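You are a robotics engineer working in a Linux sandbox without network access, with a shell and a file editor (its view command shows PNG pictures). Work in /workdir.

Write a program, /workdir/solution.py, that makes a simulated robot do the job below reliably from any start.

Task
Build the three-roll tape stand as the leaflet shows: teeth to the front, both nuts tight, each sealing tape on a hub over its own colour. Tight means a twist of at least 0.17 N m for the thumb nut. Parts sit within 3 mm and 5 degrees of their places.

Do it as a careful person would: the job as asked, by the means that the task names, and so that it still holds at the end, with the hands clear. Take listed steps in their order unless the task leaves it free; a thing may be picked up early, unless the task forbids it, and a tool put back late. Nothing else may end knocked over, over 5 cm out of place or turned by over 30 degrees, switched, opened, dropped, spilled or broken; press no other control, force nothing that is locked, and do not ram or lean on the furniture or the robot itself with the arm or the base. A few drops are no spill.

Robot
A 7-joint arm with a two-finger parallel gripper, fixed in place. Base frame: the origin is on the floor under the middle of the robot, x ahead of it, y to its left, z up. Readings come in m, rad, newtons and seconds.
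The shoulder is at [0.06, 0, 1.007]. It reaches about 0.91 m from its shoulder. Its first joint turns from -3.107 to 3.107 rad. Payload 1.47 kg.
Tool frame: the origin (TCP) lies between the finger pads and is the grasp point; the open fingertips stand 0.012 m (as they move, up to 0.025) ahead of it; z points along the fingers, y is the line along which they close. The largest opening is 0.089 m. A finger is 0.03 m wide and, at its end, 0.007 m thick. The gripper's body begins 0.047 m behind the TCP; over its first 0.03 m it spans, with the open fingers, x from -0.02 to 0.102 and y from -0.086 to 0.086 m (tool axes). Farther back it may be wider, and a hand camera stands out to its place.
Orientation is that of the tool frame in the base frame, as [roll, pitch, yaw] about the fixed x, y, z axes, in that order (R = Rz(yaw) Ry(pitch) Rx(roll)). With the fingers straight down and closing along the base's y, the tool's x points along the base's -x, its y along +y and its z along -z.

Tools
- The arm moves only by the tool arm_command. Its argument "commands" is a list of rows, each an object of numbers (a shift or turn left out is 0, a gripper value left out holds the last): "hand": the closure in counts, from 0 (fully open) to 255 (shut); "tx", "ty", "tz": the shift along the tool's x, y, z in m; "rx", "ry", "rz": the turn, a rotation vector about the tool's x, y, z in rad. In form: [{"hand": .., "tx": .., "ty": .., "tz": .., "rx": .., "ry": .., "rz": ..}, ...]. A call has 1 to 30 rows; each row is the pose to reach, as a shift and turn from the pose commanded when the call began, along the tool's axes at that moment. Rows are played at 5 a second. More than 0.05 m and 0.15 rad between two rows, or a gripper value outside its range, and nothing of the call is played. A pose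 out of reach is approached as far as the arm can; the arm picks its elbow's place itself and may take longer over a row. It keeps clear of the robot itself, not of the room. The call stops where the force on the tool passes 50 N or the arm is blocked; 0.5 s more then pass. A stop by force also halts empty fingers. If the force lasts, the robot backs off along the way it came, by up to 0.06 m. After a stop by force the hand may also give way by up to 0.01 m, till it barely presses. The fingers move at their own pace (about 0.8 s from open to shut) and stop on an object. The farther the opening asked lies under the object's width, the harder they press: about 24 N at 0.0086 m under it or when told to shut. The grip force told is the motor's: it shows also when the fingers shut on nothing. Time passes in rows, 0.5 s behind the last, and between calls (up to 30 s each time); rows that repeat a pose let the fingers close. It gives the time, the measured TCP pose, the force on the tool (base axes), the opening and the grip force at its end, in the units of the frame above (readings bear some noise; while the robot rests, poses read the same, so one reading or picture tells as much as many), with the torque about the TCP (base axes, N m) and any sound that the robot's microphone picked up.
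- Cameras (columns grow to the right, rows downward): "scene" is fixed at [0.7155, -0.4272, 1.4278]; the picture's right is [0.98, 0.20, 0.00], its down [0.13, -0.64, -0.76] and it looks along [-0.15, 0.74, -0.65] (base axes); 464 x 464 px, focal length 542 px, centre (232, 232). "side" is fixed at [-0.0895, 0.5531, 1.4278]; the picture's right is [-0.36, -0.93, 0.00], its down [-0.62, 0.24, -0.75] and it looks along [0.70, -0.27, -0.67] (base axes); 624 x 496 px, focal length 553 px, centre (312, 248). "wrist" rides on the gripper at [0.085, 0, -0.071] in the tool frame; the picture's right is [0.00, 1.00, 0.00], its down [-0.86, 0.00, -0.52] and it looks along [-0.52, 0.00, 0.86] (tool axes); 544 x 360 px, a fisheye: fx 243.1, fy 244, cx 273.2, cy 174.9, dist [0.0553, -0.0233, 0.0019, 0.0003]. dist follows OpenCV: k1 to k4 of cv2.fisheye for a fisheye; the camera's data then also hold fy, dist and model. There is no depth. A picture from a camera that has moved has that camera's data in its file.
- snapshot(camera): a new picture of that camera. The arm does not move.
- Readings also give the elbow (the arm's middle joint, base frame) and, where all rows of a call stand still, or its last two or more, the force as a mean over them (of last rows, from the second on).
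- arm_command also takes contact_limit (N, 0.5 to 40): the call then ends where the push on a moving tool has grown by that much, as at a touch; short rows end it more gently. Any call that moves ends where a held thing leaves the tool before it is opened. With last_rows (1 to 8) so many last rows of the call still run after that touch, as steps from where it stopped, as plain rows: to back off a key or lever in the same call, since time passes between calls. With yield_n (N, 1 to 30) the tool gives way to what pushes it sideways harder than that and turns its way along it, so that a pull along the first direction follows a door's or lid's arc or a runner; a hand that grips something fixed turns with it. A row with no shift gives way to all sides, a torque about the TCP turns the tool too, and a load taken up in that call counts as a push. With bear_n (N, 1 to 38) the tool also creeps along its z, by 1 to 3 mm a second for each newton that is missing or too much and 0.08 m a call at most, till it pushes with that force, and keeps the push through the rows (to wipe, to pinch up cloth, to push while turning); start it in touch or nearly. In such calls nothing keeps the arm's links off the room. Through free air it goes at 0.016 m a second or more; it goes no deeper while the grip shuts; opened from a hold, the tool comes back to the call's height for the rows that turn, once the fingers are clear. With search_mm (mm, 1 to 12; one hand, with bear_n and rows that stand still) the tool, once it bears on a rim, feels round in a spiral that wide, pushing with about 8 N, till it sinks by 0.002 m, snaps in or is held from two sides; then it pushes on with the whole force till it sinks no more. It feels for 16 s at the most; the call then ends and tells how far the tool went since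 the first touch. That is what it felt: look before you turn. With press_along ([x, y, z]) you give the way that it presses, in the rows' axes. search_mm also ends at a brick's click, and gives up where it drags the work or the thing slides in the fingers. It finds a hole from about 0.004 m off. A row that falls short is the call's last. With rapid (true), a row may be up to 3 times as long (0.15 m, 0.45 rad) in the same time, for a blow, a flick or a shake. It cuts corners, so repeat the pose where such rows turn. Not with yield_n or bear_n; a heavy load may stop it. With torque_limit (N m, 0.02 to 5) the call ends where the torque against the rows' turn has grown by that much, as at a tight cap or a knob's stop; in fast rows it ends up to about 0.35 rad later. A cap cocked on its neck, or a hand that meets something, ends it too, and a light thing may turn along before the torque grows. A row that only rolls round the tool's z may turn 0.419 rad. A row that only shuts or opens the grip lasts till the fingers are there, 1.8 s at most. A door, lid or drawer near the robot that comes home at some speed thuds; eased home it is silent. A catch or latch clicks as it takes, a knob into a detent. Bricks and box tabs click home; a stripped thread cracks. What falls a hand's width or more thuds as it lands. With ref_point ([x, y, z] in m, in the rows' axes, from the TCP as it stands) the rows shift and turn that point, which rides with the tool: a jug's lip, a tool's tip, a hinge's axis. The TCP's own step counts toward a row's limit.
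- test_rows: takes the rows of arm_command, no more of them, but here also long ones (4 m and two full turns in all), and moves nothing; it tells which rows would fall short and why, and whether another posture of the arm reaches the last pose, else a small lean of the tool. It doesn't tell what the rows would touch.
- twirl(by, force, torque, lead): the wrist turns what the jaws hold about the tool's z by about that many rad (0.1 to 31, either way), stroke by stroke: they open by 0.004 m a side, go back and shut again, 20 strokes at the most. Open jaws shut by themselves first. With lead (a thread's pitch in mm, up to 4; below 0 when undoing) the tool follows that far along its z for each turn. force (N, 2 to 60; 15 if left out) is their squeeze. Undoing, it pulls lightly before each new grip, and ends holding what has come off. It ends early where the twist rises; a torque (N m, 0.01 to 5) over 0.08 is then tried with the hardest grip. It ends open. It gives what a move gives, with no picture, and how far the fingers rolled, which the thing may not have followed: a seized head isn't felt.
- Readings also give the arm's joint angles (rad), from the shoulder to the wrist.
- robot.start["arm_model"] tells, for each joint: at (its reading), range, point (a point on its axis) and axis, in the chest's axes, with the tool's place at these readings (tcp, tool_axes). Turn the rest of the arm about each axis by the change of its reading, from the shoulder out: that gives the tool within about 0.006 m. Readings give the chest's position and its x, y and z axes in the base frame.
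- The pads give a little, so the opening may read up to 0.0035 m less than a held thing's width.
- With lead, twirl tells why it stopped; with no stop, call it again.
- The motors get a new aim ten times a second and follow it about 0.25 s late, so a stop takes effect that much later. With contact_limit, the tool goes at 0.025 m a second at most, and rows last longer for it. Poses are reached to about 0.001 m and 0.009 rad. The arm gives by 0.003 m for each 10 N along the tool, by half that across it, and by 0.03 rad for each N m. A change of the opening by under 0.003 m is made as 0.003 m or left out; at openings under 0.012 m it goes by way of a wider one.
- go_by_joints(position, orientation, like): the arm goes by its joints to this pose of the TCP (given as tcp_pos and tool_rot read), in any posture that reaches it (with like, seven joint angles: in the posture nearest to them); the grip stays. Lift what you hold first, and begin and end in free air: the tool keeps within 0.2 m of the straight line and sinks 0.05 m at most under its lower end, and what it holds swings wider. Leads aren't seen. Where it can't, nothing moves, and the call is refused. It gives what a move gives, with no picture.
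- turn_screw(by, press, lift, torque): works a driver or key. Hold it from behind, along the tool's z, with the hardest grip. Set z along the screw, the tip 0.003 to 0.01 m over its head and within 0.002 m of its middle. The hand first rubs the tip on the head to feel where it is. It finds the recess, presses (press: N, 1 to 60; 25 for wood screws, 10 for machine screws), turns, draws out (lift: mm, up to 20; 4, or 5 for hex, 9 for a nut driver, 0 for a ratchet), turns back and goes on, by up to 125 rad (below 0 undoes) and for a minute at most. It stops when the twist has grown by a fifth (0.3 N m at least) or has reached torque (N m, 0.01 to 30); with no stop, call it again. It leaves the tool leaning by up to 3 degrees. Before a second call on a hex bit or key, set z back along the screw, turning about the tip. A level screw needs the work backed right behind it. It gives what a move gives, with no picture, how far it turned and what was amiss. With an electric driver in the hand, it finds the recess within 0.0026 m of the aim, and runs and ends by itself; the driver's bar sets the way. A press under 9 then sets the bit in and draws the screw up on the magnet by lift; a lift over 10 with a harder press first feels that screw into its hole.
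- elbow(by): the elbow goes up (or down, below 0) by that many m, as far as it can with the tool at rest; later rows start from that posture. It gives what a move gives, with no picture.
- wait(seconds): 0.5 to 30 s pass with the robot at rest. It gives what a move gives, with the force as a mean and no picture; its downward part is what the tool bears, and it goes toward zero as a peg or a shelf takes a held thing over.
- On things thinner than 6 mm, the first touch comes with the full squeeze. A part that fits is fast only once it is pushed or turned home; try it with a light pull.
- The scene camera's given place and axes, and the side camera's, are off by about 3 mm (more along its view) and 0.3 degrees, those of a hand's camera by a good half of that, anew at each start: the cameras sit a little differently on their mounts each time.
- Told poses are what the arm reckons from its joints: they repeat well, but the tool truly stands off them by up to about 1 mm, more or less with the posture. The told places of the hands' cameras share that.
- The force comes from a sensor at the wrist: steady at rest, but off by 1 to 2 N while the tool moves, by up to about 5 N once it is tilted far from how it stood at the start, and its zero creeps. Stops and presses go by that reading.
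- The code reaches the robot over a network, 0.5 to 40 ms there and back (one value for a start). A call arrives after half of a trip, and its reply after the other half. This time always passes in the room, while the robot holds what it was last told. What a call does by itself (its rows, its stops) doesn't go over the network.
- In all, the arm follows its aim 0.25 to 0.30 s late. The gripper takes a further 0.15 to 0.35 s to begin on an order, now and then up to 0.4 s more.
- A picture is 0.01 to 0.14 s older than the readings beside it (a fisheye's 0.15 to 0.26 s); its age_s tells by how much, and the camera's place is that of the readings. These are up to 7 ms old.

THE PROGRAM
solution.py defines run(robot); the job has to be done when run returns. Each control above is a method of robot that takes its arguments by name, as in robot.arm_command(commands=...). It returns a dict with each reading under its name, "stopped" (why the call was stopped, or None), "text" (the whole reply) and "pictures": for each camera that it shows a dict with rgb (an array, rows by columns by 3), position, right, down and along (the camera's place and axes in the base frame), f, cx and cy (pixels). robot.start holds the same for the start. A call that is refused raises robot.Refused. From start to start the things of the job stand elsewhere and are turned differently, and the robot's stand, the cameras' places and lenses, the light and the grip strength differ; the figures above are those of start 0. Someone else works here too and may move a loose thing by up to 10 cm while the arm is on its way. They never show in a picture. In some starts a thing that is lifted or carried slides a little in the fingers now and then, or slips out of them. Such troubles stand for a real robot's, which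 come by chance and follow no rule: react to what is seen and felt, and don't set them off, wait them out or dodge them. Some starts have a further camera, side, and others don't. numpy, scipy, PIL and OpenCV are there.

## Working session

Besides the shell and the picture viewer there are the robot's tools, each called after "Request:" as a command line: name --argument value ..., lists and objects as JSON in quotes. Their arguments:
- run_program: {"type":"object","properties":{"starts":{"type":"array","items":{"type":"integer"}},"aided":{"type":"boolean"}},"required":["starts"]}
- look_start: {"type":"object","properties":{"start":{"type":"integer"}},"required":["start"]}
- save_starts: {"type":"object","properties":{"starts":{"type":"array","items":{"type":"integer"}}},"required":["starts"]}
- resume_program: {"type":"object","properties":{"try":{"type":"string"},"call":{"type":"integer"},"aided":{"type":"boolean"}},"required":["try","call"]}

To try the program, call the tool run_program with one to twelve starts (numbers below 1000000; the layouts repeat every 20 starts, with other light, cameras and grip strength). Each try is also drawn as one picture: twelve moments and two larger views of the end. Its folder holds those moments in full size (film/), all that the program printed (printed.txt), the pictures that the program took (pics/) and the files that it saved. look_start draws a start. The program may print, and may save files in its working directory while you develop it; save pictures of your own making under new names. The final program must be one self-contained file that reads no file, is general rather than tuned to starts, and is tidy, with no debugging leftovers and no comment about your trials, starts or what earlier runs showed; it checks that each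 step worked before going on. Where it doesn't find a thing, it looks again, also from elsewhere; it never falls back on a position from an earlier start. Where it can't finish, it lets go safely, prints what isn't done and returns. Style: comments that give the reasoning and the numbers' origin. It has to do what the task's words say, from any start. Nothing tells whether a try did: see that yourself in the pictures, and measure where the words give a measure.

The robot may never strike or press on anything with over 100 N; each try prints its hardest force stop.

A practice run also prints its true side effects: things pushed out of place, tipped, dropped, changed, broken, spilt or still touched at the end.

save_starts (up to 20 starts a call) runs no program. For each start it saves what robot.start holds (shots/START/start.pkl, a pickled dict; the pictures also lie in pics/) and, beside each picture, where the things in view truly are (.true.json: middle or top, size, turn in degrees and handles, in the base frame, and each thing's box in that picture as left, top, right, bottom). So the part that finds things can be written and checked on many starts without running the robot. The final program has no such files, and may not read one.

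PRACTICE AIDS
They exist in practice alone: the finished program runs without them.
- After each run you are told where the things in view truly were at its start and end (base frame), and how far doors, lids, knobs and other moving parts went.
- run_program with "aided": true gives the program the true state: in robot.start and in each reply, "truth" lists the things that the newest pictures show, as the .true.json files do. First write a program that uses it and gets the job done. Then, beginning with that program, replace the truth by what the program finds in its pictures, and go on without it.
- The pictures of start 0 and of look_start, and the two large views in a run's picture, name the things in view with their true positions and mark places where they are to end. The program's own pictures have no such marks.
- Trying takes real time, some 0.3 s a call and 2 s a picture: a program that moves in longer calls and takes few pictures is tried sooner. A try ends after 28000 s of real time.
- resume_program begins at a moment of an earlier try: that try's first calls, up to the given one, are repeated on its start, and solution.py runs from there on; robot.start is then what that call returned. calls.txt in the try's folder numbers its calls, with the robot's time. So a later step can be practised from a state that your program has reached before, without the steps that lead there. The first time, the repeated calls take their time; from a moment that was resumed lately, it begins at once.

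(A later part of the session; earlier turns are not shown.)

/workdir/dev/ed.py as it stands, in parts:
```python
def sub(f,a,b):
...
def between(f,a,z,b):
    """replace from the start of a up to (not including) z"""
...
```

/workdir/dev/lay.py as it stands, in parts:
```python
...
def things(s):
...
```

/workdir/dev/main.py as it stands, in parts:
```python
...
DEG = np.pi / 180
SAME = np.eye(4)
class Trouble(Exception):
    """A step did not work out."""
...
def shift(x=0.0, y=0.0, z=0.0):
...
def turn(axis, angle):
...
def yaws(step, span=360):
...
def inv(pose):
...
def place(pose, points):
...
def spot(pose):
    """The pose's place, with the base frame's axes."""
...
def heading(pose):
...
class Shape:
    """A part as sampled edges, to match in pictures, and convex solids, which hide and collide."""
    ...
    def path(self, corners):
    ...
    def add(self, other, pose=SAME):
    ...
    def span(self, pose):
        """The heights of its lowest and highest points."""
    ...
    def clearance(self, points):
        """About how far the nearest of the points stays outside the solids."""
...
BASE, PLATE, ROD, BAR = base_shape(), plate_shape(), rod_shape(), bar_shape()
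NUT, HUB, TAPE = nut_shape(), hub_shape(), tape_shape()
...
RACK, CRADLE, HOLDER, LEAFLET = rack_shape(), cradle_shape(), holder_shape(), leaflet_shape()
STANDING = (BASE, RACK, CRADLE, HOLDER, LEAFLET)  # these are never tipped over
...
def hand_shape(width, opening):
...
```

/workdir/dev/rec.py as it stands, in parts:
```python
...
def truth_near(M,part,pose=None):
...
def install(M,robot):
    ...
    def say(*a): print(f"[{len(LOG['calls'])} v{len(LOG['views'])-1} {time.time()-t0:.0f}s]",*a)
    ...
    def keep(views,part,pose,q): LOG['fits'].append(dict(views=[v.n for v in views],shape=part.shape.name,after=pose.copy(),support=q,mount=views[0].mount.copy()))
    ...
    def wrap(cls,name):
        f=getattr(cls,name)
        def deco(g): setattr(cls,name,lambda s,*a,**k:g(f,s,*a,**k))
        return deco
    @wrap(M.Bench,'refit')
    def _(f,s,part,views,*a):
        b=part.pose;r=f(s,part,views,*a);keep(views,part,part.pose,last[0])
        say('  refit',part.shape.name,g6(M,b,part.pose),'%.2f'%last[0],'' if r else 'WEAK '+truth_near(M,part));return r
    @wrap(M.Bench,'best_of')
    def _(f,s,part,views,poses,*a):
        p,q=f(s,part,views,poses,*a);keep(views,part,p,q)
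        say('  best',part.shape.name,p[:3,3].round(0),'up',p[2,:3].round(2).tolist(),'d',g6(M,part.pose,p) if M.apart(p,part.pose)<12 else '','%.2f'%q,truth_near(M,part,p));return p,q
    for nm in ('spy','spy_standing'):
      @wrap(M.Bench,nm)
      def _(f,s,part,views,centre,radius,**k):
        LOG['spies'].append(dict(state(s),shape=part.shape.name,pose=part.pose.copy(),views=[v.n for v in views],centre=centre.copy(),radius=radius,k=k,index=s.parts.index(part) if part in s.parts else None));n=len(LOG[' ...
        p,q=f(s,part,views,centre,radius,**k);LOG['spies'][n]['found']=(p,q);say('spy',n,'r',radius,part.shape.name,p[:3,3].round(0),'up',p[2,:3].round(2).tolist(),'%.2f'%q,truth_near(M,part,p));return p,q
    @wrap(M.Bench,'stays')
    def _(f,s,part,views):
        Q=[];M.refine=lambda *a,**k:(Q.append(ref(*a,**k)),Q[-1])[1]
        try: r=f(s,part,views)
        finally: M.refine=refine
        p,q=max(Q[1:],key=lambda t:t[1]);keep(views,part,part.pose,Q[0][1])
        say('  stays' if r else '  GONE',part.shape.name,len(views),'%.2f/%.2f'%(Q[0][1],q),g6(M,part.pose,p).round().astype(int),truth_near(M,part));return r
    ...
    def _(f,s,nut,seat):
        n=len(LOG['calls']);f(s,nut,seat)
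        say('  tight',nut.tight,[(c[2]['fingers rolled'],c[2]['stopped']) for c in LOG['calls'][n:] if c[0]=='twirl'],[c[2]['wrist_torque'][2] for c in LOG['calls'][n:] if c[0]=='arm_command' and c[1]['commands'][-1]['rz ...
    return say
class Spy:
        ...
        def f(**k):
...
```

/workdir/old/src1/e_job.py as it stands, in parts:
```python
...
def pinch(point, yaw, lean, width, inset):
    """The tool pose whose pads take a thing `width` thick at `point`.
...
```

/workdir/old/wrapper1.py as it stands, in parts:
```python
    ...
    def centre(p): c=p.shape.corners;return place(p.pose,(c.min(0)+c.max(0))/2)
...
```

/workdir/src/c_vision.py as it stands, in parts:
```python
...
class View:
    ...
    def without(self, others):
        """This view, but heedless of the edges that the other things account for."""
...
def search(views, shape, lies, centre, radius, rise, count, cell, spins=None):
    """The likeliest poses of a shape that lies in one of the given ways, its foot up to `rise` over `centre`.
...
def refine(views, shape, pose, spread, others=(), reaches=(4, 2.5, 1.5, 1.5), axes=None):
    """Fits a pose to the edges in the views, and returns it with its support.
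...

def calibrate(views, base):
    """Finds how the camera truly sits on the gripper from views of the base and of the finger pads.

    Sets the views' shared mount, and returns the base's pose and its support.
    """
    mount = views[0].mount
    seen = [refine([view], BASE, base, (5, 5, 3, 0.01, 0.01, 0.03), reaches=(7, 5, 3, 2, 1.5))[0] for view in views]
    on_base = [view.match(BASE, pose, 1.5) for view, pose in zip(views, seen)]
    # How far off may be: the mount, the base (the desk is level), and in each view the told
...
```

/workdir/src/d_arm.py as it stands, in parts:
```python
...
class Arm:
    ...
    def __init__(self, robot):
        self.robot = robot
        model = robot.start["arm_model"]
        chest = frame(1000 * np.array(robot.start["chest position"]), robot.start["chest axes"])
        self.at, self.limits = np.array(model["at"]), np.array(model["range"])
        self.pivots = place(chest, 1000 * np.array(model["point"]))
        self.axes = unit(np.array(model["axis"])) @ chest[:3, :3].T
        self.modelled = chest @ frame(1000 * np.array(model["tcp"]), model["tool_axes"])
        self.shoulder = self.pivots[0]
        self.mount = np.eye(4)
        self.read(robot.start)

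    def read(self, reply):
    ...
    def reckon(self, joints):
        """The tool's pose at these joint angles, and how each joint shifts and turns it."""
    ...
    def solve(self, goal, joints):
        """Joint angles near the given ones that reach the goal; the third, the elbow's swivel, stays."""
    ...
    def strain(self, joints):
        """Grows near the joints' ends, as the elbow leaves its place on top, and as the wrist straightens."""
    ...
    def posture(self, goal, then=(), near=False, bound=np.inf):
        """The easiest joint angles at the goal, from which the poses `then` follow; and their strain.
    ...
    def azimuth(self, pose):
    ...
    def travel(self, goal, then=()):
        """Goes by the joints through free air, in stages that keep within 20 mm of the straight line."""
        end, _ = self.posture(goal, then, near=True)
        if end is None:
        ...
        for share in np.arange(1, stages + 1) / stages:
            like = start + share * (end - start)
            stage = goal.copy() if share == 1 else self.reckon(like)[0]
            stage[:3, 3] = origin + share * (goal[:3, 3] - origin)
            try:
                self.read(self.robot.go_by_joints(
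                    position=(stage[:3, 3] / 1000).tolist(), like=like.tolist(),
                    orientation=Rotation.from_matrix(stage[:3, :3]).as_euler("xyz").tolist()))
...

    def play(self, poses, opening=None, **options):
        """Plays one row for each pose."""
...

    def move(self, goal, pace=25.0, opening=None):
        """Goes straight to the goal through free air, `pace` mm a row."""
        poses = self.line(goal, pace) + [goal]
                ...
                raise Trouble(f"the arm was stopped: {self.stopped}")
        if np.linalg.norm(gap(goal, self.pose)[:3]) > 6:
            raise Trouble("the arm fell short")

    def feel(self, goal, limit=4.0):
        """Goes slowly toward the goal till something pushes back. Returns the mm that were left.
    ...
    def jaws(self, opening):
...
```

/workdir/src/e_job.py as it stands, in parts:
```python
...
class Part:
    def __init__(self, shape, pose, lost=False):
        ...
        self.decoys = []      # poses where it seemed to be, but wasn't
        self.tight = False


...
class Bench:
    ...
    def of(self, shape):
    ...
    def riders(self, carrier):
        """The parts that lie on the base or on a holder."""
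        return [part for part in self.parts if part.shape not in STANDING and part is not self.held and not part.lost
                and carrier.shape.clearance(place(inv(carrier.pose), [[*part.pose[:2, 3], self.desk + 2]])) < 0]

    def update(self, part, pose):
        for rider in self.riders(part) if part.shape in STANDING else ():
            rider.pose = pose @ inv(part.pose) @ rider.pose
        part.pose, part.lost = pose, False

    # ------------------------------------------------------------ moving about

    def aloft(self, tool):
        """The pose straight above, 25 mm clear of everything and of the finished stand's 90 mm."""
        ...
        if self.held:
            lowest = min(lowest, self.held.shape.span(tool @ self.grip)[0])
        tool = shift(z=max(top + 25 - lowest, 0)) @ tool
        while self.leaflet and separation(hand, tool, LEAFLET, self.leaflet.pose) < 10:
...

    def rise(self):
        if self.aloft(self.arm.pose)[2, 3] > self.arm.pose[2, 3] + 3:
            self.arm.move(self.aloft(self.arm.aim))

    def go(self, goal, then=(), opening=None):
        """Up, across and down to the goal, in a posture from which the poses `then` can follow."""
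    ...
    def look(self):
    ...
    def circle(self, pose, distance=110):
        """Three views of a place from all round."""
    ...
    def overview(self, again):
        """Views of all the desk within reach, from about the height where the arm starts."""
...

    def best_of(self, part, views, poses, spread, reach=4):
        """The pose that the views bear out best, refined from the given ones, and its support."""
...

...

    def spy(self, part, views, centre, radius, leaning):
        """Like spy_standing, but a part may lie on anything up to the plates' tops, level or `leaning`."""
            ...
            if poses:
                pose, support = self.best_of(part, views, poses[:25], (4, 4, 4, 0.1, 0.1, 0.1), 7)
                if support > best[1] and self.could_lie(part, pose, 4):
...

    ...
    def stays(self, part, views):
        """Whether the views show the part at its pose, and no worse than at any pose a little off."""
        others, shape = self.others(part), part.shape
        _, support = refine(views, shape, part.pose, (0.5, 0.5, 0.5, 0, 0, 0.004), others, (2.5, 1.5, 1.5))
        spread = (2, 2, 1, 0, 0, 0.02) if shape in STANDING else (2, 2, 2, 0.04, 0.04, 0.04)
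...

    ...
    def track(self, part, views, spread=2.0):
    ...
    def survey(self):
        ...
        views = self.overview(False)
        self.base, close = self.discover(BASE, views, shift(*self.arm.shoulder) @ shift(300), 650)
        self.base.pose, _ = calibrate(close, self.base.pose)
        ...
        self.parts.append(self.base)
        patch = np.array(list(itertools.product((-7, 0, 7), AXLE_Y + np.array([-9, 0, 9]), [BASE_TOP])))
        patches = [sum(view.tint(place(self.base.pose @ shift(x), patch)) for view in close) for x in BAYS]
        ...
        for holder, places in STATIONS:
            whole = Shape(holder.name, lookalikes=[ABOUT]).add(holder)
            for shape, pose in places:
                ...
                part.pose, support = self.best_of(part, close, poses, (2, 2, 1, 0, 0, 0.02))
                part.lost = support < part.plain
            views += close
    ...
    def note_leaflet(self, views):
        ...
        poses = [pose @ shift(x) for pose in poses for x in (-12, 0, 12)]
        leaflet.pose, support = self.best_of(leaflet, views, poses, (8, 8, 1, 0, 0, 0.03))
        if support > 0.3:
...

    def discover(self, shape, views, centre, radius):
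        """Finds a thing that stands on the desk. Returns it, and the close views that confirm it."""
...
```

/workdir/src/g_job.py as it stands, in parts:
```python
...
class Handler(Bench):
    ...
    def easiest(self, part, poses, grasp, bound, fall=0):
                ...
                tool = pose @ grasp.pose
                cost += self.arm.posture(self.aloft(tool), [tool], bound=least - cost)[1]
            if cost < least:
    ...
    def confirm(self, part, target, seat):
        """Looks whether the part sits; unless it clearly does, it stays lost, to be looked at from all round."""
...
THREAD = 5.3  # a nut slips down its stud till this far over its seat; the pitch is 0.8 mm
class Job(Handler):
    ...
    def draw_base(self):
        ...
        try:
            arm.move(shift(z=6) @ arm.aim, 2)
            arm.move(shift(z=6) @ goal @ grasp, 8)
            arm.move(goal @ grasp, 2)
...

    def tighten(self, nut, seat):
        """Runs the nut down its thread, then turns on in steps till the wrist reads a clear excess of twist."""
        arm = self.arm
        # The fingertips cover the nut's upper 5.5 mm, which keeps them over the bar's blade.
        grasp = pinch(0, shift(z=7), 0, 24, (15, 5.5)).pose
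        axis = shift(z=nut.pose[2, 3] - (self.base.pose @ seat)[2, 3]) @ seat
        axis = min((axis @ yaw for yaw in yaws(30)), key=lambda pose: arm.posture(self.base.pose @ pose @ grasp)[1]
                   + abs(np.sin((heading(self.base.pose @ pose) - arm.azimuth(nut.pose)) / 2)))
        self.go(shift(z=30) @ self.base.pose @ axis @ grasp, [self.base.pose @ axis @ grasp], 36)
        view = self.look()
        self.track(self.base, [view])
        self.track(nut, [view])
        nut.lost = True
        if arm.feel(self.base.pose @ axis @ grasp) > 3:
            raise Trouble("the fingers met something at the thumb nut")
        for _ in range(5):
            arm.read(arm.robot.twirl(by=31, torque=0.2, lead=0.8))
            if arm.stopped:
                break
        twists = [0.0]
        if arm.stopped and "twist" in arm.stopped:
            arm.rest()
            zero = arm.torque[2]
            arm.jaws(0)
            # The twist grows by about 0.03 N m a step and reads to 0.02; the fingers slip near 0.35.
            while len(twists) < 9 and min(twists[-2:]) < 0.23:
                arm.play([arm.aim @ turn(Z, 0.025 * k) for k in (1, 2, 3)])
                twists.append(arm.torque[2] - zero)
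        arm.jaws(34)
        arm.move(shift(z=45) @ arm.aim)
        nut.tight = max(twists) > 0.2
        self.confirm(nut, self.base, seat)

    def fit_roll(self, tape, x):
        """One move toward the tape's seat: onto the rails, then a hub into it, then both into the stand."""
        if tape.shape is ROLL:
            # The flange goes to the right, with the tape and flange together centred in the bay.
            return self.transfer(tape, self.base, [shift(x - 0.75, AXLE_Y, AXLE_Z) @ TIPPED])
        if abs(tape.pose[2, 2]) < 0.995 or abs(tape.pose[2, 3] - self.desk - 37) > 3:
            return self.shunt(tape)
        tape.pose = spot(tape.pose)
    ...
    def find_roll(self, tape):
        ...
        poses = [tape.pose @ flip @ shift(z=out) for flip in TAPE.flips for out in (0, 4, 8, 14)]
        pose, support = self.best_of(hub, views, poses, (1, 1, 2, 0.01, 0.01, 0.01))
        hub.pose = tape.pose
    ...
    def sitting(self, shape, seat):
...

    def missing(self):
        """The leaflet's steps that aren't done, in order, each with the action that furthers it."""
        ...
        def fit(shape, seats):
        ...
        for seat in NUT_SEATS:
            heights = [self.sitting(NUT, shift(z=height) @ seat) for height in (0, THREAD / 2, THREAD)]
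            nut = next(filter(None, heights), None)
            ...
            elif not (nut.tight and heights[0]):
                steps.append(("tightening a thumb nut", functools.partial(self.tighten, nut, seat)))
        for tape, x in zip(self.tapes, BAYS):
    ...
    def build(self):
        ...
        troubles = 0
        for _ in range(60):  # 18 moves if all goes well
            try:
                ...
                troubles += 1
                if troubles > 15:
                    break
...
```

```bash
cd /workdir/dev && python3 - <<'E'
from ed import *
# arm: the elbow keeps a bend; stages stay within reach
sub('d_arm.py','''        self.pivots = place(chest''','''        self.limits[3, 0] = 0.2  # the robot keeps its elbow bent by 0.3 rad or so
        self.pivots = place(chest''')
between('d_arm.py','''            like = start + share * (end - start)''','''            try:''','''            like = start + share * (end - start)
            stage = goal if share == 1 else self.reckon(like)[0]
            on_line = shift(*origin + share * (goal[:3, 3] - origin) - stage[:3, 3]) @ stage
            reached = self.strain(self.solve(on_line, like)) < np.inf
            stage = on_line if reached else shift(z=max(on_line[2, 3] - stage[2, 3], 0)) @ stage
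''')
sub('d_arm.py','''    def move(self, goal, pace=25.0, opening=None):
        """Goes straight to the goal through free air, `pace` mm a row."""''','''    def move(self, goal, pace=25.0, opening=None, within=6.0):
        """Goes straight to the goal, `pace` mm a row."""''')
sub('d_arm.py','[:3]) > 6:','[:3]) > within:')
# vision: best_of as a plain function
sub('c_vision.py','''def calibrate(views, base):''','''def best_of(views, shape, poses, spread, others, reach=4):
    """The pose that the views bear out best, refined from the given ones, and its support."""
    rough = [refine(views, shape, pose, spread, others, (reach, 4, 2.5)) for pose in poses]
    fine = [refine(views, shape, pose @ alike, spread, others, (4, 2.5, 1.5, 1.5))
            for pose, _ in sorted(rough, key=lambda fit: -fit[1])[:4] for alike in shape.lookalikes]
    return max(fine, key=lambda fit: fit[1])


def calibrate(views, base):''')
between('e_job.py','    def best_of(self','    def spy(self','''    def whole(self, carrier):
        """A standing thing and its riders as one shape, and the other things."""
        riders = self.riders(carrier)
        shape = Shape(carrier.shape.name, lookalikes=carrier.shape.lookalikes[1:]).add(carrier.shape)
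        for rider in riders:
            shape.add(rider.shape, inv(carrier.pose) @ rider.pose)
        return shape if riders else carrier.shape, self.others(carrier, *riders)

    def spy_standing(self, part, views, centre, radius):
        """Searches the views for a thing that stands on the desk, among the edges of no known thing."""
        shape, others = self.whole(part)
        views = [view.without(others) for view in views]
        poses = search(views, shape, [SAME], np.array([*centre[:2, 3], self.desk]), radius, 0, 8, 2.5)
        return best_of(views, shape, poses, (4, 4, 1, 0, 0, 0.05), others)

''')
sub('e_job.py','self.best_of(part, views, poses[:25], (4, 4, 4, 0.1, 0.1, 0.1), 7)','best_of(views, shape, poses[:25], (4, 4, 4, 0.1, 0.1, 0.1), self.others(part), 7)')
between('e_job.py','''        """The parts that lie on the base or on a holder."""''','''        part.pose, part.lost = pose, False''','''        """The parts that lie on the base or on a holder."""
        if carrier.shape not in STANDING:
            return []
        return [part for part in self.parts if part.shape not in STANDING and part is not self.held and not part.lost
                and carrier.shape.clearance(place(inv(carrier.pose), [[*part.pose[:2, 3], self.desk + 2]])) < 0]

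    def update(self, part, pose):
        for rider in self.riders(part):
            rider.pose = pose @ inv(part.pose) @ rider.pose
''')
between('e_job.py','''        self.base, close = self.discover(BASE''','''        patch = np''','''        self.base = Part(BASE, self.nowhere())
        close = self.discover(self.base, [], views, shift(*self.arm.shoulder) @ shift(300), 650)
        self.base.pose, _ = calibrate(close, self.base.pose)
        self.desk = self.base.pose[2, 3]
''')
between('e_job.py','''            whole = Shape(holder.name''','''                part.lost = support''','''            station = Part(holder, self.nowhere())
            parts = [Part(shape, station.pose @ pose) for shape, pose in places]
            close = self.discover(station, parts, views, self.base.pose, 450)
            for part in parts:
                poses = [part.pose @ alike for alike in part.shape.lookalikes]
                part.pose, support = best_of(close, part.shape, poses, (2, 2, 1, 0, 0, 0.02), self.others(part))
''')
sub('e_job.py','self.best_of(leaflet, views, poses, (8, 8, 1, 0, 0, 0.03))','best_of(views, LEAFLET, poses, (8, 8, 1, 0, 0, 0.03), self.others())')
between('e_job.py','    def discover(self',None,'''    def nowhere(self):
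        """A place for things that are yet to be found: behind the robot."""
        return shift(-1000, 0, self.desk)

    def discover(self, carrier, riders, views, centre, radius):
        """Finds a thing that stands on the desk, with the parts on it. Returns the close views that confirm it."""
        self.parts += [carrier, *riders]
        for again in (False, True):
            if again:
                views += self.overview(True)
            pose, _ = self.spy_standing(carrier, views, centre, radius)
            close = self.circle(pose)
            shape, others = self.whole(carrier)
            pose, support = best_of(close, shape, [pose], (5, 5, 3, 0, 0, 0.05), others)
            if support > 0.25:
                self.update(carrier, pose)
                return close
        raise Trouble(f"the {carrier.shape.name} is nowhere to be seen")
''')
sub('e_job.py','''        self.tight = False
''','''        self.fast = False     # the nuts hold it to the base, so it can't have gone anywhere
        self.tight = False
''')
sub('e_job.py','''        others, shape = self.others(part), part.shape
''','''        if part.fast:
            return True
        others, shape = self.others(part), part.shape
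''')
between('e_job.py','    def aloft(self, tool):','''        tool = shift(z=max(top''','''    def aloft(self, tool, load=np.inf):
        """The pose straight above, 25 mm clear of everything and of the finished stand's 90 mm.

        `load` is the height of the foot of a part that is yet to be taken there.
        """
        hand = hand_shape(18, 89)
        top = max([self.desk + 90] + [shape.span(pose)[1] for shape, pose in self.others(self.held, self.leaflet)])
        lowest = min(hand.span(tool)[0], self.held.shape.span(tool @ self.grip)[0] if self.held else load)
''')
sub('e_job.py','self.arm.move(self.aloft(self.arm.aim))','self.arm.move(self.aloft(self.arm.aim), within=25)')
sub('g_job.py','self.arm.posture(self.aloft(tool), [tool], bound=least - cost)[1]','self.arm.posture(self.aloft(tool, part.shape.span(pose)[0]), [tool], bound=least - cost)[1]')
sub('g_job.py','self.best_of(hub, views, poses, (1, 1, 2, 0.01, 0.01, 0.01))','best_of(views, HUB, poses, (1, 1, 2, 0.01, 0.01, 0.01), self.others(hub))')
between('g_job.py','''        try:
            arm.move(shift(z=6) @ arm.aim, 2)''','''        finally:''','''        try:
            # At 18 N the base is over the payload, so it slides on the desk; the arm lags under the drag.
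            arm.move(goal @ grasp, 6, within=25)
''')
between('g_job.py','    def tighten(self','    def fit_roll','''    def tighten(self, nut, seat):
        """Runs the nut down its thread, then turns on in steps till the wrist reads a clear excess of twist."""
        arm, base = self.arm, self.base

        def tool(yaw):
            # The fingertips stay just over the bar's blade, where they cover 5.5 mm of the seated nut.
            return spot(base.pose @ seat) @ turn(Z, yaw) @ pinch(0, shift(z=7), 0, 24, (15, 5.5)).pose

        outward = arm.azimuth(nut.pose)
        yaw = outward + min(np.arange(-180, 180, 30) * DEG,
                            key=lambda angle: arm.posture(tool(outward + angle))[1] + abs(angle) / 3)
        self.go(shift(z=35) @ tool(yaw), [tool(yaw)], 36)
        view = self.look()
        self.track(base, [view])
        self.track(nut, [view])
        nut.lost = True
        if arm.feel(tool(yaw)) > 3:
            raise Trouble("the fingers met something at the thumb nut")
        for part in self.of(PLATE) + self.of(BAR):
            part.fast = True
        # Six turns seat the nut. The hand creeps up by as much as 1 mm a stroke, so it is set anew after each turn.
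        for _ in range(12):
            arm.read(arm.robot.twirl(by=6.3, torque=0.2, lead=0.8))
            seated = "twist" in (arm.stopped or "")
            if arm.width < 30:
                arm.jaws(36)
            arm.move(tool(heading(arm.pose)), 3)
            if seated:
                break
        twists = [0.0]
        if seated:
            zero = arm.torque[2]
            arm.jaws(0)
            # The twist grows by about 0.03 N m a step and reads to 0.02; the fingers slip near 0.35.
            while len(twists) < 9 and min(twists[-2:]) < 0.24:
                arm.play([arm.aim @ turn(Z, 0.025 * k) for k in (1, 2, 3)])
                twists.append(arm.torque[2] - zero)
        arm.jaws(34)
        arm.move(shift(z=45) @ arm.aim)
        nut.tight = max(twists) > 0.21
        self.confirm(nut, base, seat)

''')
between('g_job.py','''            heights = [self.sitting(NUT''','''                steps.append(("tightening''','''            nut, height = self.on_stud(seat)
            taken.append(nut)
            if not nut:
                seats = [shift(z=THREAD) @ seat @ yaw for yaw in yaws(30)]
                steps.append(("fitting a thumb nut", functools.partial(fit, NUT, seats)))
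            elif not nut.tight or height > 2.5:
''')
sub('g_job.py','''    def missing(self):''','''    def on_stud(self, seat):
        """The nut on this seat's stud and its height over the seat. It may be on the thread, so it is never pulled."""
        for nut in self.of(NUT):
            x, y, height = place(inv(self.base.pose @ seat), nut.pose[:3, 3])
            if not nut.lost and np.hypot(x, y) < 6 and -5 < height < THREAD + 4:
                return nut, height
        return None, 0

    def missing(self):''')
sub('g_job.py','for _ in range(60):  # 18','for _ in range(80):  # 18')
sub('g_job.py','troubles > 15','troubles > 25')
s=open('rec.py').read()
a=s.index("    @wrap(M.Bench,'best_of')");b=s.index("    for nm in ('spy'")
s=s[:a]+'''    bo=M.best_of
    def best_of(views,shape,poses,*a):
        p,q=bo(views,shape,poses,*a);part=M.Part(shape,poses[0]);keep(views,part,p,q)
        say('  best',shape.name,p[:3,3].round(0),'up',p[2,:3].round(2).tolist(),'%.2f'%q,truth_near(M,part,p));return p,q
    M.best_of=best_of
'''+s[b:]
s=s.replace("        Q=[];M.refine","        if part.fast: return f(s,part,views)\n        Q=[];M.refine")
s=s.replace("[(c[2]['fingers rolled'],c[2]['stopped']) for","[(round(c[2]['fingers rolled'],1),(c[2]['stopped'] or '')[4:9]) for")
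open('rec.py','w').write(s)
E
cd .. && sh dev/build.sh && python3 -c "import sys;sys.path.insert(0,'dev');import main"; cat dev/t9.py; grep -n "def survey" -A32 src/e_job.py
```

```text
from sim import *
import time
def terr(L,c,part,pose):
    T=[t for k in [k for k in L['calls'] if k[0]=='snapshot'][c['views'][0]:c['views'][-1]+1] for t in k[2]['truth'] if t['name']==part.shape.name]
    cc=part.shape.corners;cc=place(pose,(cc.min(0)+cc.max(0))/2)
    if not T: return ''
    t=min(T,key=lambda t:np.linalg.norm(np.array(t['centre'])*1000-cc));return (cc-np.array(t['centre'])*1000).round(),t['tilt']
print([(s.name,len(leans(s))) for s in (PLATE,ROD,BAR,NUT,HUB,TAPE)])
for run,k in (('020_start33',8),('020_start24',6),('020_start28',7),('020_start28',12),('020_start28',15)):
    L=load(run);j,part,V,c=spy_case(L,k);t=time.time()
    j.review(V,c['centre']);print(run,k,'lost',[p.shape.name for p in j.parts if p.lost],'%.0fs'%(time.time()-t))
    for p in [part]+[p for p in j.parts if p.lost and p is not part]:
        t=time.time();st=j.stays(p,V);pose,q=j.spy(p,V,c['centre'],100,True);print('  ',p.shape.name,st,pose[:3,3].round(),pose[2,:3],'%.2f'%q,terr(L,c,p,pose),'%.0fs'%(time.time()-t))
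        j.update(p,pose)
232:    def survey(self):
233-        """Finds the base, calibrates the camera on it, then finds the holders with their parts, and the nuts."""
234-        views = self.overview(False)
235-        self.base = Part(BASE, self.nowhere())
236-        close = self.discover(self.base, [], views, shift(*self.arm.shoulder) @ shift(300), 650)
237-        self.base.pose, _ = calibrate(close, self.base.pose)
238-        self.desk = self.base.pose[2, 3]
239-        patch = np.array(list(itertools.product((-7, 0, 7), AXLE_Y + np.array([-9, 0, 9]), [BASE_TOP])))
240-        patches = [sum(view.tint(place(self.base.pose @ shift(x), patch)) for view in close) for x in BAYS]
241-        views += close
242-        for holder, places in STATIONS:
243-            station = Part(holder, self.nowhere())
244-            parts = [Part(shape, station.pose @ pose) for shape, pose in places]
245-            close = self.discover(station, parts, views, self.base.pose, 450)
246-            for part in parts:
247-                poses = [part.pose @ alike for alike in part.shape.lookalikes]
248-                part.pose, support = best_of(close, part.shape, poses, (2, 2, 1, 0, 0, 0.02), self.others(part))
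249-                part.lost = support < part.plain
250-            views += close
251-        self.holder = self.of(HOLDER)[0]
252-        self.note_leaflet(views)
253-        for _ in range(2):
254-            nut = Part(NUT, self.base.pose)
255-            nut.pose, support = self.spy_standing(nut, views, self.base.pose, 400)
256-            nut.lost = support < nut.plain
257-            self.parts.append(nut)
258-        return patches, views
259-
260-    def note_leaflet(self, views):
261-        """Adds the leaflet, which faces the robot, as an obstacle if it stands near the base."""
262-        leaflet = Part(LEAFLET, self.base.pose)
263-        facing = [turn(Z, self.arm.azimuth(leaflet.pose) + angle * DEG) for angle in range(-160, -19, 2)]
264-        poses = search(views, LEAFLET, [SAME], leaflet.pose[:3, 3], 300, 0, 20, 3.0, facing)
```

Request:
run_program --starts '[28,22,26,27,29,30,32,34]' --aided true

```text
start 28: the program ran to its end; ended at 714 s after 466 calls; force stops 0; side effects: none; picture: runs/022_start28/film.png
truly, at the start (base frame, m): tape stand base middle [0.693, 0.268, 0.769], turned 157.0 degrees; cheek plate middle [0.439, 0.504, 0.764], turned -49.0 degrees; cheek plate middle [0.463, 0.477, 0.764], turned -49.0 degrees; cheek plate middle [0.487, 0.45, 0.764], turned 131.0 degrees; cheek plate middle [0.51, 0.422, 0.764], turned -49.0 degrees; sealing tape middle [0.829, 0.03, 0.767], turned -52.0 degrees; roll hub middle [0.713, 0.033, 0.756], turned -52.0 degrees; sealing tape middle [0.9, 0.085, 0.767], turned -52.0 degrees; roll hub middle [0.784, 0.088, 0.756], turned -52.0 degrees; sealing tape middle [0.758, -0.025, 0.767], turned -52.0 degrees; roll hub middle [0.855, 0.143, 0.756], turned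 -52.0 degrees; guide rod middle [0.395, 0.353, 0.75], turned -50.0 degrees; tear bar middle [0.357, 0.321, 0.754], turned -50.0 degrees; thumb nut middle [0.5, 0.219, 0.737], turned -22.0 degrees; thumb nut middle [0.534, 0.179, 0.737], turned 141.0 degrees
truly, at the end (base frame, m): tape stand base middle [0.633, 0.234, 0.769], turned 118.0 degrees; cheek plate middle [0.663, 0.179, 0.772], turned 118.0 degrees; cheek plate middle [0.643, 0.216, 0.772], turned 118.0 degrees; cheek plate middle [0.623, 0.253, 0.772], turned 118.0 degrees; cheek plate middle [0.572, 0.118, 0.736], turned -135.0 degrees; sealing tape middle [0.829, 0.03, 0.767], turned -52.0 degrees; roll hub middle [0.713, 0.033, 0.756], turned -52.0 degrees; sealing tape middle [0.9, 0.085, 0.767], turned -52.0 degrees; roll hub middle [0.784, 0.088, 0.756], turned -52.0 degrees; sealing tape middle [0.758, -0.025, 0.767], turned -52.0 degrees; roll hub middle [0.855, 0.143, 0.756], turned -52.0 degrees; guide rod middle [0.395, 0.353, 0.75], turned -50.0 degrees; tear bar middle [0.357, 0.321, 0.754], turned -50.0 degrees; thumb nut middle [0.5, 0.219, 0.737], turned -22.0 degrees; thumb nut middle [0.534, 0.179, 0.737], turned 141.0 degrees; roll holder middle [0.812, 0.052, 0.742], turned -52.0 degrees
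Not done: fitting a cheek plate, fitting a guide rod, fitting a tear bar, fitting a thumb nut, fitting a thumb nut, fitting a roll of tape, fitting a roll of tape, fitting a roll of tape

start 22: the program ran to its end; ended at 5320 s after 2881 calls; force stops 0; side effects: none; picture: runs/022_start22/film.png
truly, at the start (base frame, m): tape stand base middle [0.578, 0.342, 0.769], turned -42.0 degrees; cheek plate middle [0.369, 0.579, 0.764], turned -49.0 degrees; cheek plate middle [0.393, 0.552, 0.764], turned -49.0 degrees; cheek plate middle [0.416, 0.524, 0.764], turned 131.0 degrees; cheek plate middle [0.44, 0.497, 0.764], turned -49.0 degrees; sealing tape middle [0.727, 0.146, 0.767], turned -38.0 degrees; roll hub middle [0.614, 0.12, 0.756], turned -38.0 degrees; sealing tape middle [0.782, 0.217, 0.767], turned -38.0 degrees; roll hub middle [0.669, 0.191, 0.756], turned -38.0 degrees; sealing tape middle [0.672, 0.074, 0.767], turned -38.0 degrees; roll hub middle [0.724, 0.262, 0.756], turned -38.0 degrees; guide rod middle [0.319, 0.384, 0.75], turned -47.0 degrees; tear bar middle [0.282, 0.35, 0.754], turned -47.0 degrees; thumb nut middle [0.513, 0.25, 0.737], turned 52.0 degrees; thumb nut middle [0.468, 0.227, 0.737], turned -58.0 degrees; bar holder middle [0.299, 0.365, 0.74], turned -47.0 degrees
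truly, at the end (base frame, m): tape stand base middle [0.559, 0.38, 0.769], turned -52.0 degrees; cheek plate middle [0.521, 0.43, 0.772], turned -52.0 degrees; cheek plate middle [0.546, 0.396, 0.772], turned -52.0 degrees; cheek plate middle [0.572, 0.363, 0.772], turned -52.0 degrees; cheek plate middle [0.598, 0.331, 0.772], turned -52.0 degrees; sealing tape middle [0.727, 0.146, 0.767], turned -38.0 degrees; roll hub middle [0.614, 0.12, 0.756], turned -38.0 degrees; sealing tape middle [0.782, 0.217, 0.767], turned -38.0 degrees; roll hub middle [0.669, 0.191, 0.756], turned -38.0 degrees; sealing tape middle [0.672, 0.074, 0.767], turned -38.0 degrees; roll hub middle [0.724, 0.262, 0.756], turned -38.0 degrees; guide rod middle [0.568, 0.333, 0.782], turned 129.0 degrees; tear bar middle [0.282, 0.35, 0.754], turned -47.0 degrees; thumb nut middle [0.513, 0.25, 0.737], turned 52.0 degrees; thumb nut middle [0.468, 0.227, 0.737], turned -58.0 degrees; bar holder middle [0.298, 0.365, 0.74], turned -47.0 degrees
Not done: fitting a cheek plate, fitting a cheek plate, fitting a cheek plate, fitting a guide rod, fitting a tear bar, fitting a thumb nut, fitting a thumb nut, fitting a roll of tape, fitting a roll

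start 26: the program ran to its end; ended at 1127 s after 630 calls; force stops 0; side effects: none; picture: runs/022_start26/film.png
truly, at the start (base frame, m): tape stand base middle [0.519, 0.275, 0.769], turned -41.0 degrees; cheek plate middle [0.355, 0.523, 0.764], turned -48.0 degrees; cheek plate middle [0.379, 0.496, 0.764], turned -48.0 degrees; cheek plate middle [0.403, 0.469, 0.764], turned 132.0 degrees; cheek plate middle [0.427, 0.443, 0.764], turned -48.0 degrees; sealing tape middle [0.647, 0.043, 0.767], turned -44.0 degrees; roll hub middle [0.531, 0.029, 0.756], turned -44.0 degrees; sealing tape middle [0.709, 0.109, 0.767], turned -44.0 degrees; roll hub middle [0.593, 0.094, 0.756], turned -44.0 degrees; sealing tape middle [0.585, -0.022, 0.767], turned -44.0 degrees; roll hub middle [0.655, 0.16, 0.756], turned -44.0 degrees; guide rod middle [0.261, 0.36, 0.75], turned -73.0 degrees; tear bar middle [0.214, 0.345, 0.754], turned -73.0 degrees; thumb nut middle [0.332, 0.231, 0.737], turned -29.0 degrees; thumb nut middle [0.446, 0.166, 0.737], turned 9.0 degrees; roll holder middle [0.626, 0.063, 0.742], turned -44.0 degrees
truly, at the end (base frame, m): tape stand base middle [0.518, 0.275, 0.769], turned -41.0 degrees; cheek plate middle [0.47, 0.316, 0.772], turned -40.0 degrees; cheek plate middle [0.503, 0.289, 0.772], turned -41.0 degrees; cheek plate middle [0.535, 0.261, 0.772], turned -41.0 degrees; cheek plate middle [0.566, 0.234, 0.772], turned -41.0 degrees; sealing tape middle [0.501, 0.322, 0.789], turned -130.0 degrees; roll hub middle [0.566, 0.266, 0.79], turned 48.0 degrees; sealing tape middle [0.534, 0.294, 0.789], turned -131.0 degrees; roll hub middle [0.502, 0.322, 0.79], turned 50.0 degrees; sealing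 tape middle [0.566, 0.266, 0.789], turned 48.0 degrees; roll hub middle [0.533, 0.294, 0.79], turned -131.0 degrees; guide rod middle [0.504, 0.259, 0.782], turned -41.0 degrees; tear bar middle [0.485, 0.237, 0.796], turned -41.0 degrees; thumb nut middle [0.552, 0.18, 0.803], turned -51.0 degrees; thumb nut middle [0.419, 0.295, 0.803], turned 121.0 degrees; roll holder middle [0.626, 0.063, 0.742], turned -44.0 degrees
The tape stand is built.

start 27: the program ran to its end; ended at 1139 s after 635 calls; force stops 0; side effects: none; picture: runs/022_start27/film.png
truly, at the start (base frame, m): tape stand base middle [0.562, 0.301, 0.769], turned 132.0 degrees; cheek plate middle [0.362, 0.558, 0.764], turned -56.0 degrees; cheek plate middle [0.382, 0.528, 0.764], turned -56.0 degrees; cheek plate middle [0.403, 0.498, 0.764], turned 124.0 degrees; cheek plate middle [0.423, 0.469, 0.764], turned -56.0 degrees; sealing tape middle [0.7, 0.08, 0.767], turned -45.0 degrees; roll hub middle [0.584, 0.069, 0.756], turned -45.0 degrees; sealing tape middle [0.764, 0.143, 0.767], turned -45.0 degrees; roll hub middle [0.648, 0.132, 0.756], turned -45.0 degrees; sealing tape middle [0.636, 0.016, 0.767], turned -45.0 degrees; roll hub middle [0.711, 0.196, 0.756], turned -45.0 degrees; guide rod middle [0.296, 0.398, 0.75], turned -46.0 degrees; tear bar middle [0.261, 0.364, 0.754], turned -46.0 degrees; thumb nut middle [0.462, 0.218, 0.737], turned -163.0 degrees; thumb nut middle [0.409, 0.166, 0.737], turned -14.0 degrees; bar holder middle [0.276, 0.379, 0.74], turned -46.0 degrees
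truly, at the end (base frame, m): tape stand base middle [0.562, 0.301, 0.769], turned 132.0 degrees; cheek plate middle [0.604, 0.255, 0.772], turned 132.0 degrees; cheek plate middle [0.576, 0.285, 0.772], turned 132.0 degrees; cheek plate middle [0.548, 0.317, 0.772], turned 132.0 degrees; cheek plate middle [0.52, 0.348, 0.772], turned 132.0 degrees; sealing tape middle [0.573, 0.253, 0.789], turned 45.0 degrees; roll hub middle [0.517, 0.315, 0.79], turned 41.0 degrees; sealing tape middle [0.544, 0.286, 0.789], turned 42.0 degrees; roll hub middle [0.572, 0.254, 0.79], turned -138.0 degrees; sealing tape middle [0.517, 0.315, 0.789], turned 41.0 degrees; roll hub middle [0.544, 0.285, 0.79], turned 42.0 degrees; guide rod middle [0.578, 0.316, 0.782], turned 132.0 degrees; tear bar middle [0.599, 0.335, 0.796], turned 132.0 degrees; thumb nut middle [0.658, 0.269, 0.803], turned 145.0 degrees; thumb nut middle [0.54, 0.4, 0.803], turned 168.0 degrees; tape stand leaflet middle [0.676, 0.507, 0.863], turned -44.0 degrees
The tape stand is built.

start 29: the program ran to its end; ended at 1073 s after 546 calls; force stops 0; side effects: none; picture: runs/022_start29/film.png
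truly, at the start (base frame, m): tape stand base middle [0.542, 0.394, 0.769], turned -114.0 degrees; cheek plate middle [0.354, 0.641, 0.764], turned -38.0 degrees; cheek plate middle [0.382, 0.618, 0.764], turned -38.0 degrees; cheek plate middle [0.41, 0.596, 0.764], turned 142.0 degrees; cheek plate middle [0.439, 0.574, 0.764], turned -38.0 degrees; sealing tape middle [0.727, 0.206, 0.767], turned -45.0 degrees; roll hub middle [0.611, 0.195, 0.756], turned -45.0 degrees; sealing tape middle [0.791, 0.27, 0.767], turned -45.0 degrees; roll hub middle [0.675, 0.259, 0.756], turned -45.0 degrees; sealing tape middle [0.663, 0.143, 0.767], turned -45.0 degrees; roll hub middle [0.738, 0.322, 0.756], turned -45.0 degrees; guide rod middle [0.237, 0.498, 0.75], turned -39.0 degrees; tear bar middle [0.205, 0.459, 0.754], turned -39.0 degrees; thumb nut middle [0.394, 0.279, 0.737], turned 119.0 degrees; thumb nut middle [0.46, 0.249, 0.737], turned -39.0 degrees; bar holder middle [0.219, 0.476, 0.74], turned -39.0 degrees
truly, at the end (base frame, m): tape stand base middle [0.542, 0.394, 0.769], turned -114.0 degrees; cheek plate middle [0.568, 0.451, 0.772], turned -114.0 degrees; cheek plate middle [0.55, 0.412, 0.772], turned -114.0 degrees; cheek plate middle [0.533, 0.374, 0.772], turned -114.0 degrees; cheek plate middle [0.516, 0.336, 0.772], turned -114.0 degrees; sealing tape middle [0.581, 0.423, 0.789], turned -28.0 degrees; roll hub middle [0.611, 0.195, 0.756], turned -45.0 degrees; sealing tape middle [0.79, 0.27, 0.767], turned -45.0 degrees; roll hub middle [0.581, 0.423, 0.79], turned 157.0 degrees; sealing tape middle [0.663, 0.143, 0.767], turned -45.0 degrees; roll hub middle [0.738, 0.322, 0.756], turned -45.0 degrees; guide rod middle [0.521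, 0.401, 0.782], turned -114.0 degrees; tear bar middle [0.496, 0.414, 0.796], turned -114.0 degrees; thumb nut middle [0.46, 0.334, 0.803], turned -15.0 degrees; thumb nut middle [0.533, 0.494, 0.803], turned 172.0 degrees; tape stand leaflet middle [0.753, 0.552, 0.863], turned -48.0 degrees
Not done: fitting a roll of tape, fitting a roll of tape, fitting a roll of tape

start 30: the program ran to its end; ended at 1524 s after 825 calls; force stops 0; side effects: none; picture: runs/022_start30/film.png
truly, at the start (base frame, m): tape stand base middle [0.428, 0.291, 0.769], turned -39.0 degrees; cheek plate middle [0.279, 0.528, 0.764], turned -41.0 degrees; cheek plate middle [0.306, 0.505, 0.764], turned -41.0 degrees; cheek plate middle [0.333, 0.481, 0.764], turned 139.0 degrees; cheek plate middle [0.361, 0.458, 0.764], turned -41.0 degrees; sealing tape middle [0.593, 0.078, 0.767], turned -39.0 degrees; roll hub middle [0.479, 0.056, 0.756], turned -39.0 degrees; sealing tape middle [0.65, 0.148, 0.767], turned -39.0 degrees; roll hub middle [0.536, 0.125, 0.756], turned -39.0 degrees; sealing tape middle [0.536, 0.009, 0.767], turned -39.0 degrees; roll hub middle [0.593, 0.195, 0.756], turned -39.0 degrees; guide rod middle [0.177, 0.428, 0.75], turned -32.0 degrees; tear bar middle [0.151, 0.386, 0.754], turned -32.0 degrees; thumb nut middle [0.343, 0.148, 0.737], turned 78.0 degrees; thumb nut middle [0.406, 0.152, 0.737], turned 149.0 degrees; bar holder middle [0.163, 0.404, 0.74], turned -32.0 degrees
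truly, at the end (base frame, m): tape stand base middle [0.428, 0.29, 0.769], turned -39.0 degrees; cheek plate middle [0.38, 0.33, 0.772], turned -39.0 degrees; cheek plate middle [0.412, 0.304, 0.772], turned -39.0 degrees; cheek plate middle [0.445, 0.277, 0.772], turned -39.0 degrees; cheek plate middle [0.477, 0.251, 0.772], turned -39.0 degrees; sealing tape middle [0.412, 0.335, 0.789], turned 51.0 degrees; roll hub middle [0.65, 0.041, 0.744], turned 51.0 degrees; sealing tape middle [0.65, 0.148, 0.767], turned -12.0 degrees; roll hub middle [0.412, 0.335, 0.79], turned 51.0 degrees; sealing tape middle [0.536, 0.009, 0.767], turned -39.0 degrees; roll hub middle [0.649, 0.148, 0.767], turned 115.0 degrees; guide rod middle [0.414, 0.274, 0.782], turned -39.0 degrees; tear bar middle [0.397, 0.252, 0.796], turned -39.0 degrees; thumb nut middle [0.328, 0.307, 0.803], turned -174.0 degrees; thumb nut middle [0.465, 0.196, 0.803], turned 139.0 degrees; roll holder middle [0.571, 0.096, 0.742], turned -39.0 degrees
Not done: fitting a roll of tape, fitting a roll of tape

start 32: the program ran to its end; ended at 1211 s after 682 calls; force stops 0; side effects: none; picture: runs/022_start32/film.png
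truly, at the start (base frame, m): tape stand base middle [0.5, 0.292, 0.769], turned 159.0 degrees; cheek plate middle [0.28, 0.545, 0.764], turned -49.0 degrees; cheek plate middle [0.304, 0.518, 0.764], turned -49.0 degrees; cheek plate middle [0.328, 0.491, 0.764], turned 131.0 degrees; cheek plate middle [0.351, 0.464, 0.764], turned -49.0 degrees; sealing tape middle [0.62, 0.03, 0.767], turned -50.0 degrees; roll hub middle [0.504, 0.029, 0.756], turned -50.0 degrees; sealing tape middle [0.689, 0.087, 0.767], turned -50.0 degrees; roll hub middle [0.573, 0.087, 0.756], turned -50.0 degrees; sealing tape middle [0.551, -0.028, 0.767], turned -50.0 degrees; roll hub middle [0.642, 0.144, 0.756], turned -50.0 degrees; guide rod middle [0.212, 0.416, 0.75], turned -49.0 degrees; tear bar middle [0.175, 0.384, 0.754], turned -49.0 degrees; thumb nut middle [0.293, 0.225, 0.737], turned 117.0 degrees; thumb nut middle [0.421, 0.171, 0.737], turned 76.0 degrees; tape stand leaflet middle [0.659, 0.479, 0.863], turned -48.0 degrees
truly, at the end (base frame, m): tape stand base middle [0.5, 0.291, 0.769], turned 159.0 degrees; cheek plate middle [0.559, 0.269, 0.772], turned 159.0 degrees; cheek plate middle [0.519, 0.284, 0.772], turned 159.0 degrees; cheek plate middle [0.48, 0.299, 0.772], turned 159.0 degrees; cheek plate middle [0.441, 0.315, 0.772], turned 159.0 degrees; sealing tape middle [0.531, 0.254, 0.789], turned 67.0 degrees; roll hub middle [0.452, 0.285, 0.79], turned -112.0 degrees; sealing tape middle [0.491, 0.269, 0.789], turned 69.0 degrees; roll hub middle [0.531, 0.254, 0.79], turned 69.0 degrees; sealing tape middle [0.452, 0.285, 0.789], turned -112.0 degrees; roll hub middle [0.491, 0.269, 0.79], turned -111.0 degrees; guide rod middle [0.507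, 0.312, 0.782], turned -21.0 degrees; tear bar middle [0.519, 0.339, 0.796], turned 159.0 degrees; thumb nut middle [0.6, 0.306, 0.803], turned -68.0 degrees; thumb nut middle [0.436, 0.37, 0.803], turned -36.0 degrees; tape stand leaflet middle [0.659, 0.479, 0.863], turned -48.0 degrees
The tape stand is built.

start 34: the program ran to its end; ended at 1099 s after 623 calls; force stops 0; side effects: none; picture: runs/022_start34/film.png
truly, at the start (base frame, m): tape stand base middle [0.568, 0.231, 0.769], turned -55.0 degrees; cheek plate middle [0.414, 0.479, 0.764], turned -38.0 degrees; cheek plate middle [0.442, 0.457, 0.764], turned -38.0 degrees; cheek plate middle [0.47, 0.434, 0.764], turned 142.0 degrees; cheek plate middle [0.498, 0.412, 0.764], turned -38.0 degrees; sealing tape middle [0.764, 0.083, 0.767], turned -46.0 degrees; roll hub middle [0.648, 0.074, 0.756], turned -46.0 degrees; sealing tape middle [0.829, 0.146, 0.767], turned -46.0 degrees; roll hub middle [0.712, 0.137, 0.756], turned -46.0 degrees; sealing tape middle [0.699, 0.021, 0.767], turned -46.0 degrees; roll hub middle [0.777, 0.199, 0.756], turned -46.0 degrees; guide rod middle [0.324, 0.371, 0.75], turned -54.0 degrees; tear bar middle [0.284, 0.342, 0.754], turned -54.0 degrees; thumb nut middle [0.491, 0.076, 0.737], turned 58.0 degrees; thumb nut middle [0.55, 0.061, 0.737], turned -45.0 degrees; bar holder middle [0.302, 0.355, 0.74], turned -54.0 degrees
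truly, at the end (base frame, m): tape stand base middle [0.568, 0.231, 0.769], turned -55.0 degrees; cheek plate middle [0.532, 0.283, 0.772], turned -55.0 degrees; cheek plate middle [0.556, 0.248, 0.772], turned -55.0 degrees; cheek plate middle [0.58, 0.214, 0.772], turned -55.0 degrees; cheek plate middle [0.604, 0.179, 0.772], turned -55.0 degrees; sealing tape middle [0.563, 0.28, 0.789], turned 35.0 degrees; roll hub middle [0.612, 0.21, 0.79], turned -145.0 degrees; sealing tape middle [0.587, 0.244, 0.789], turned -144.0 degrees; roll hub middle [0.564, 0.279, 0.79], turned -144.0 degrees; sealing tape middle [0.612, 0.21, 0.789], turned -145.0 degrees; roll hub middle [0.587, 0.245, 0.79], turned -145.0 degrees; guide rod middle [0.55, 0.218, 0.782], turned 125.0 degrees; tear bar middle [0.528, 0.202, 0.796], turned -55.0 degrees; thumb nut middle [0.476, 0.274, 0.803], turned -113.0 degrees; thumb nut middle [0.577, 0.13, 0.803], turned 16.0 degrees; roll holder middle [0.744, 0.104, 0.742], turned -46.0 degrees
The tape stand is built.
```

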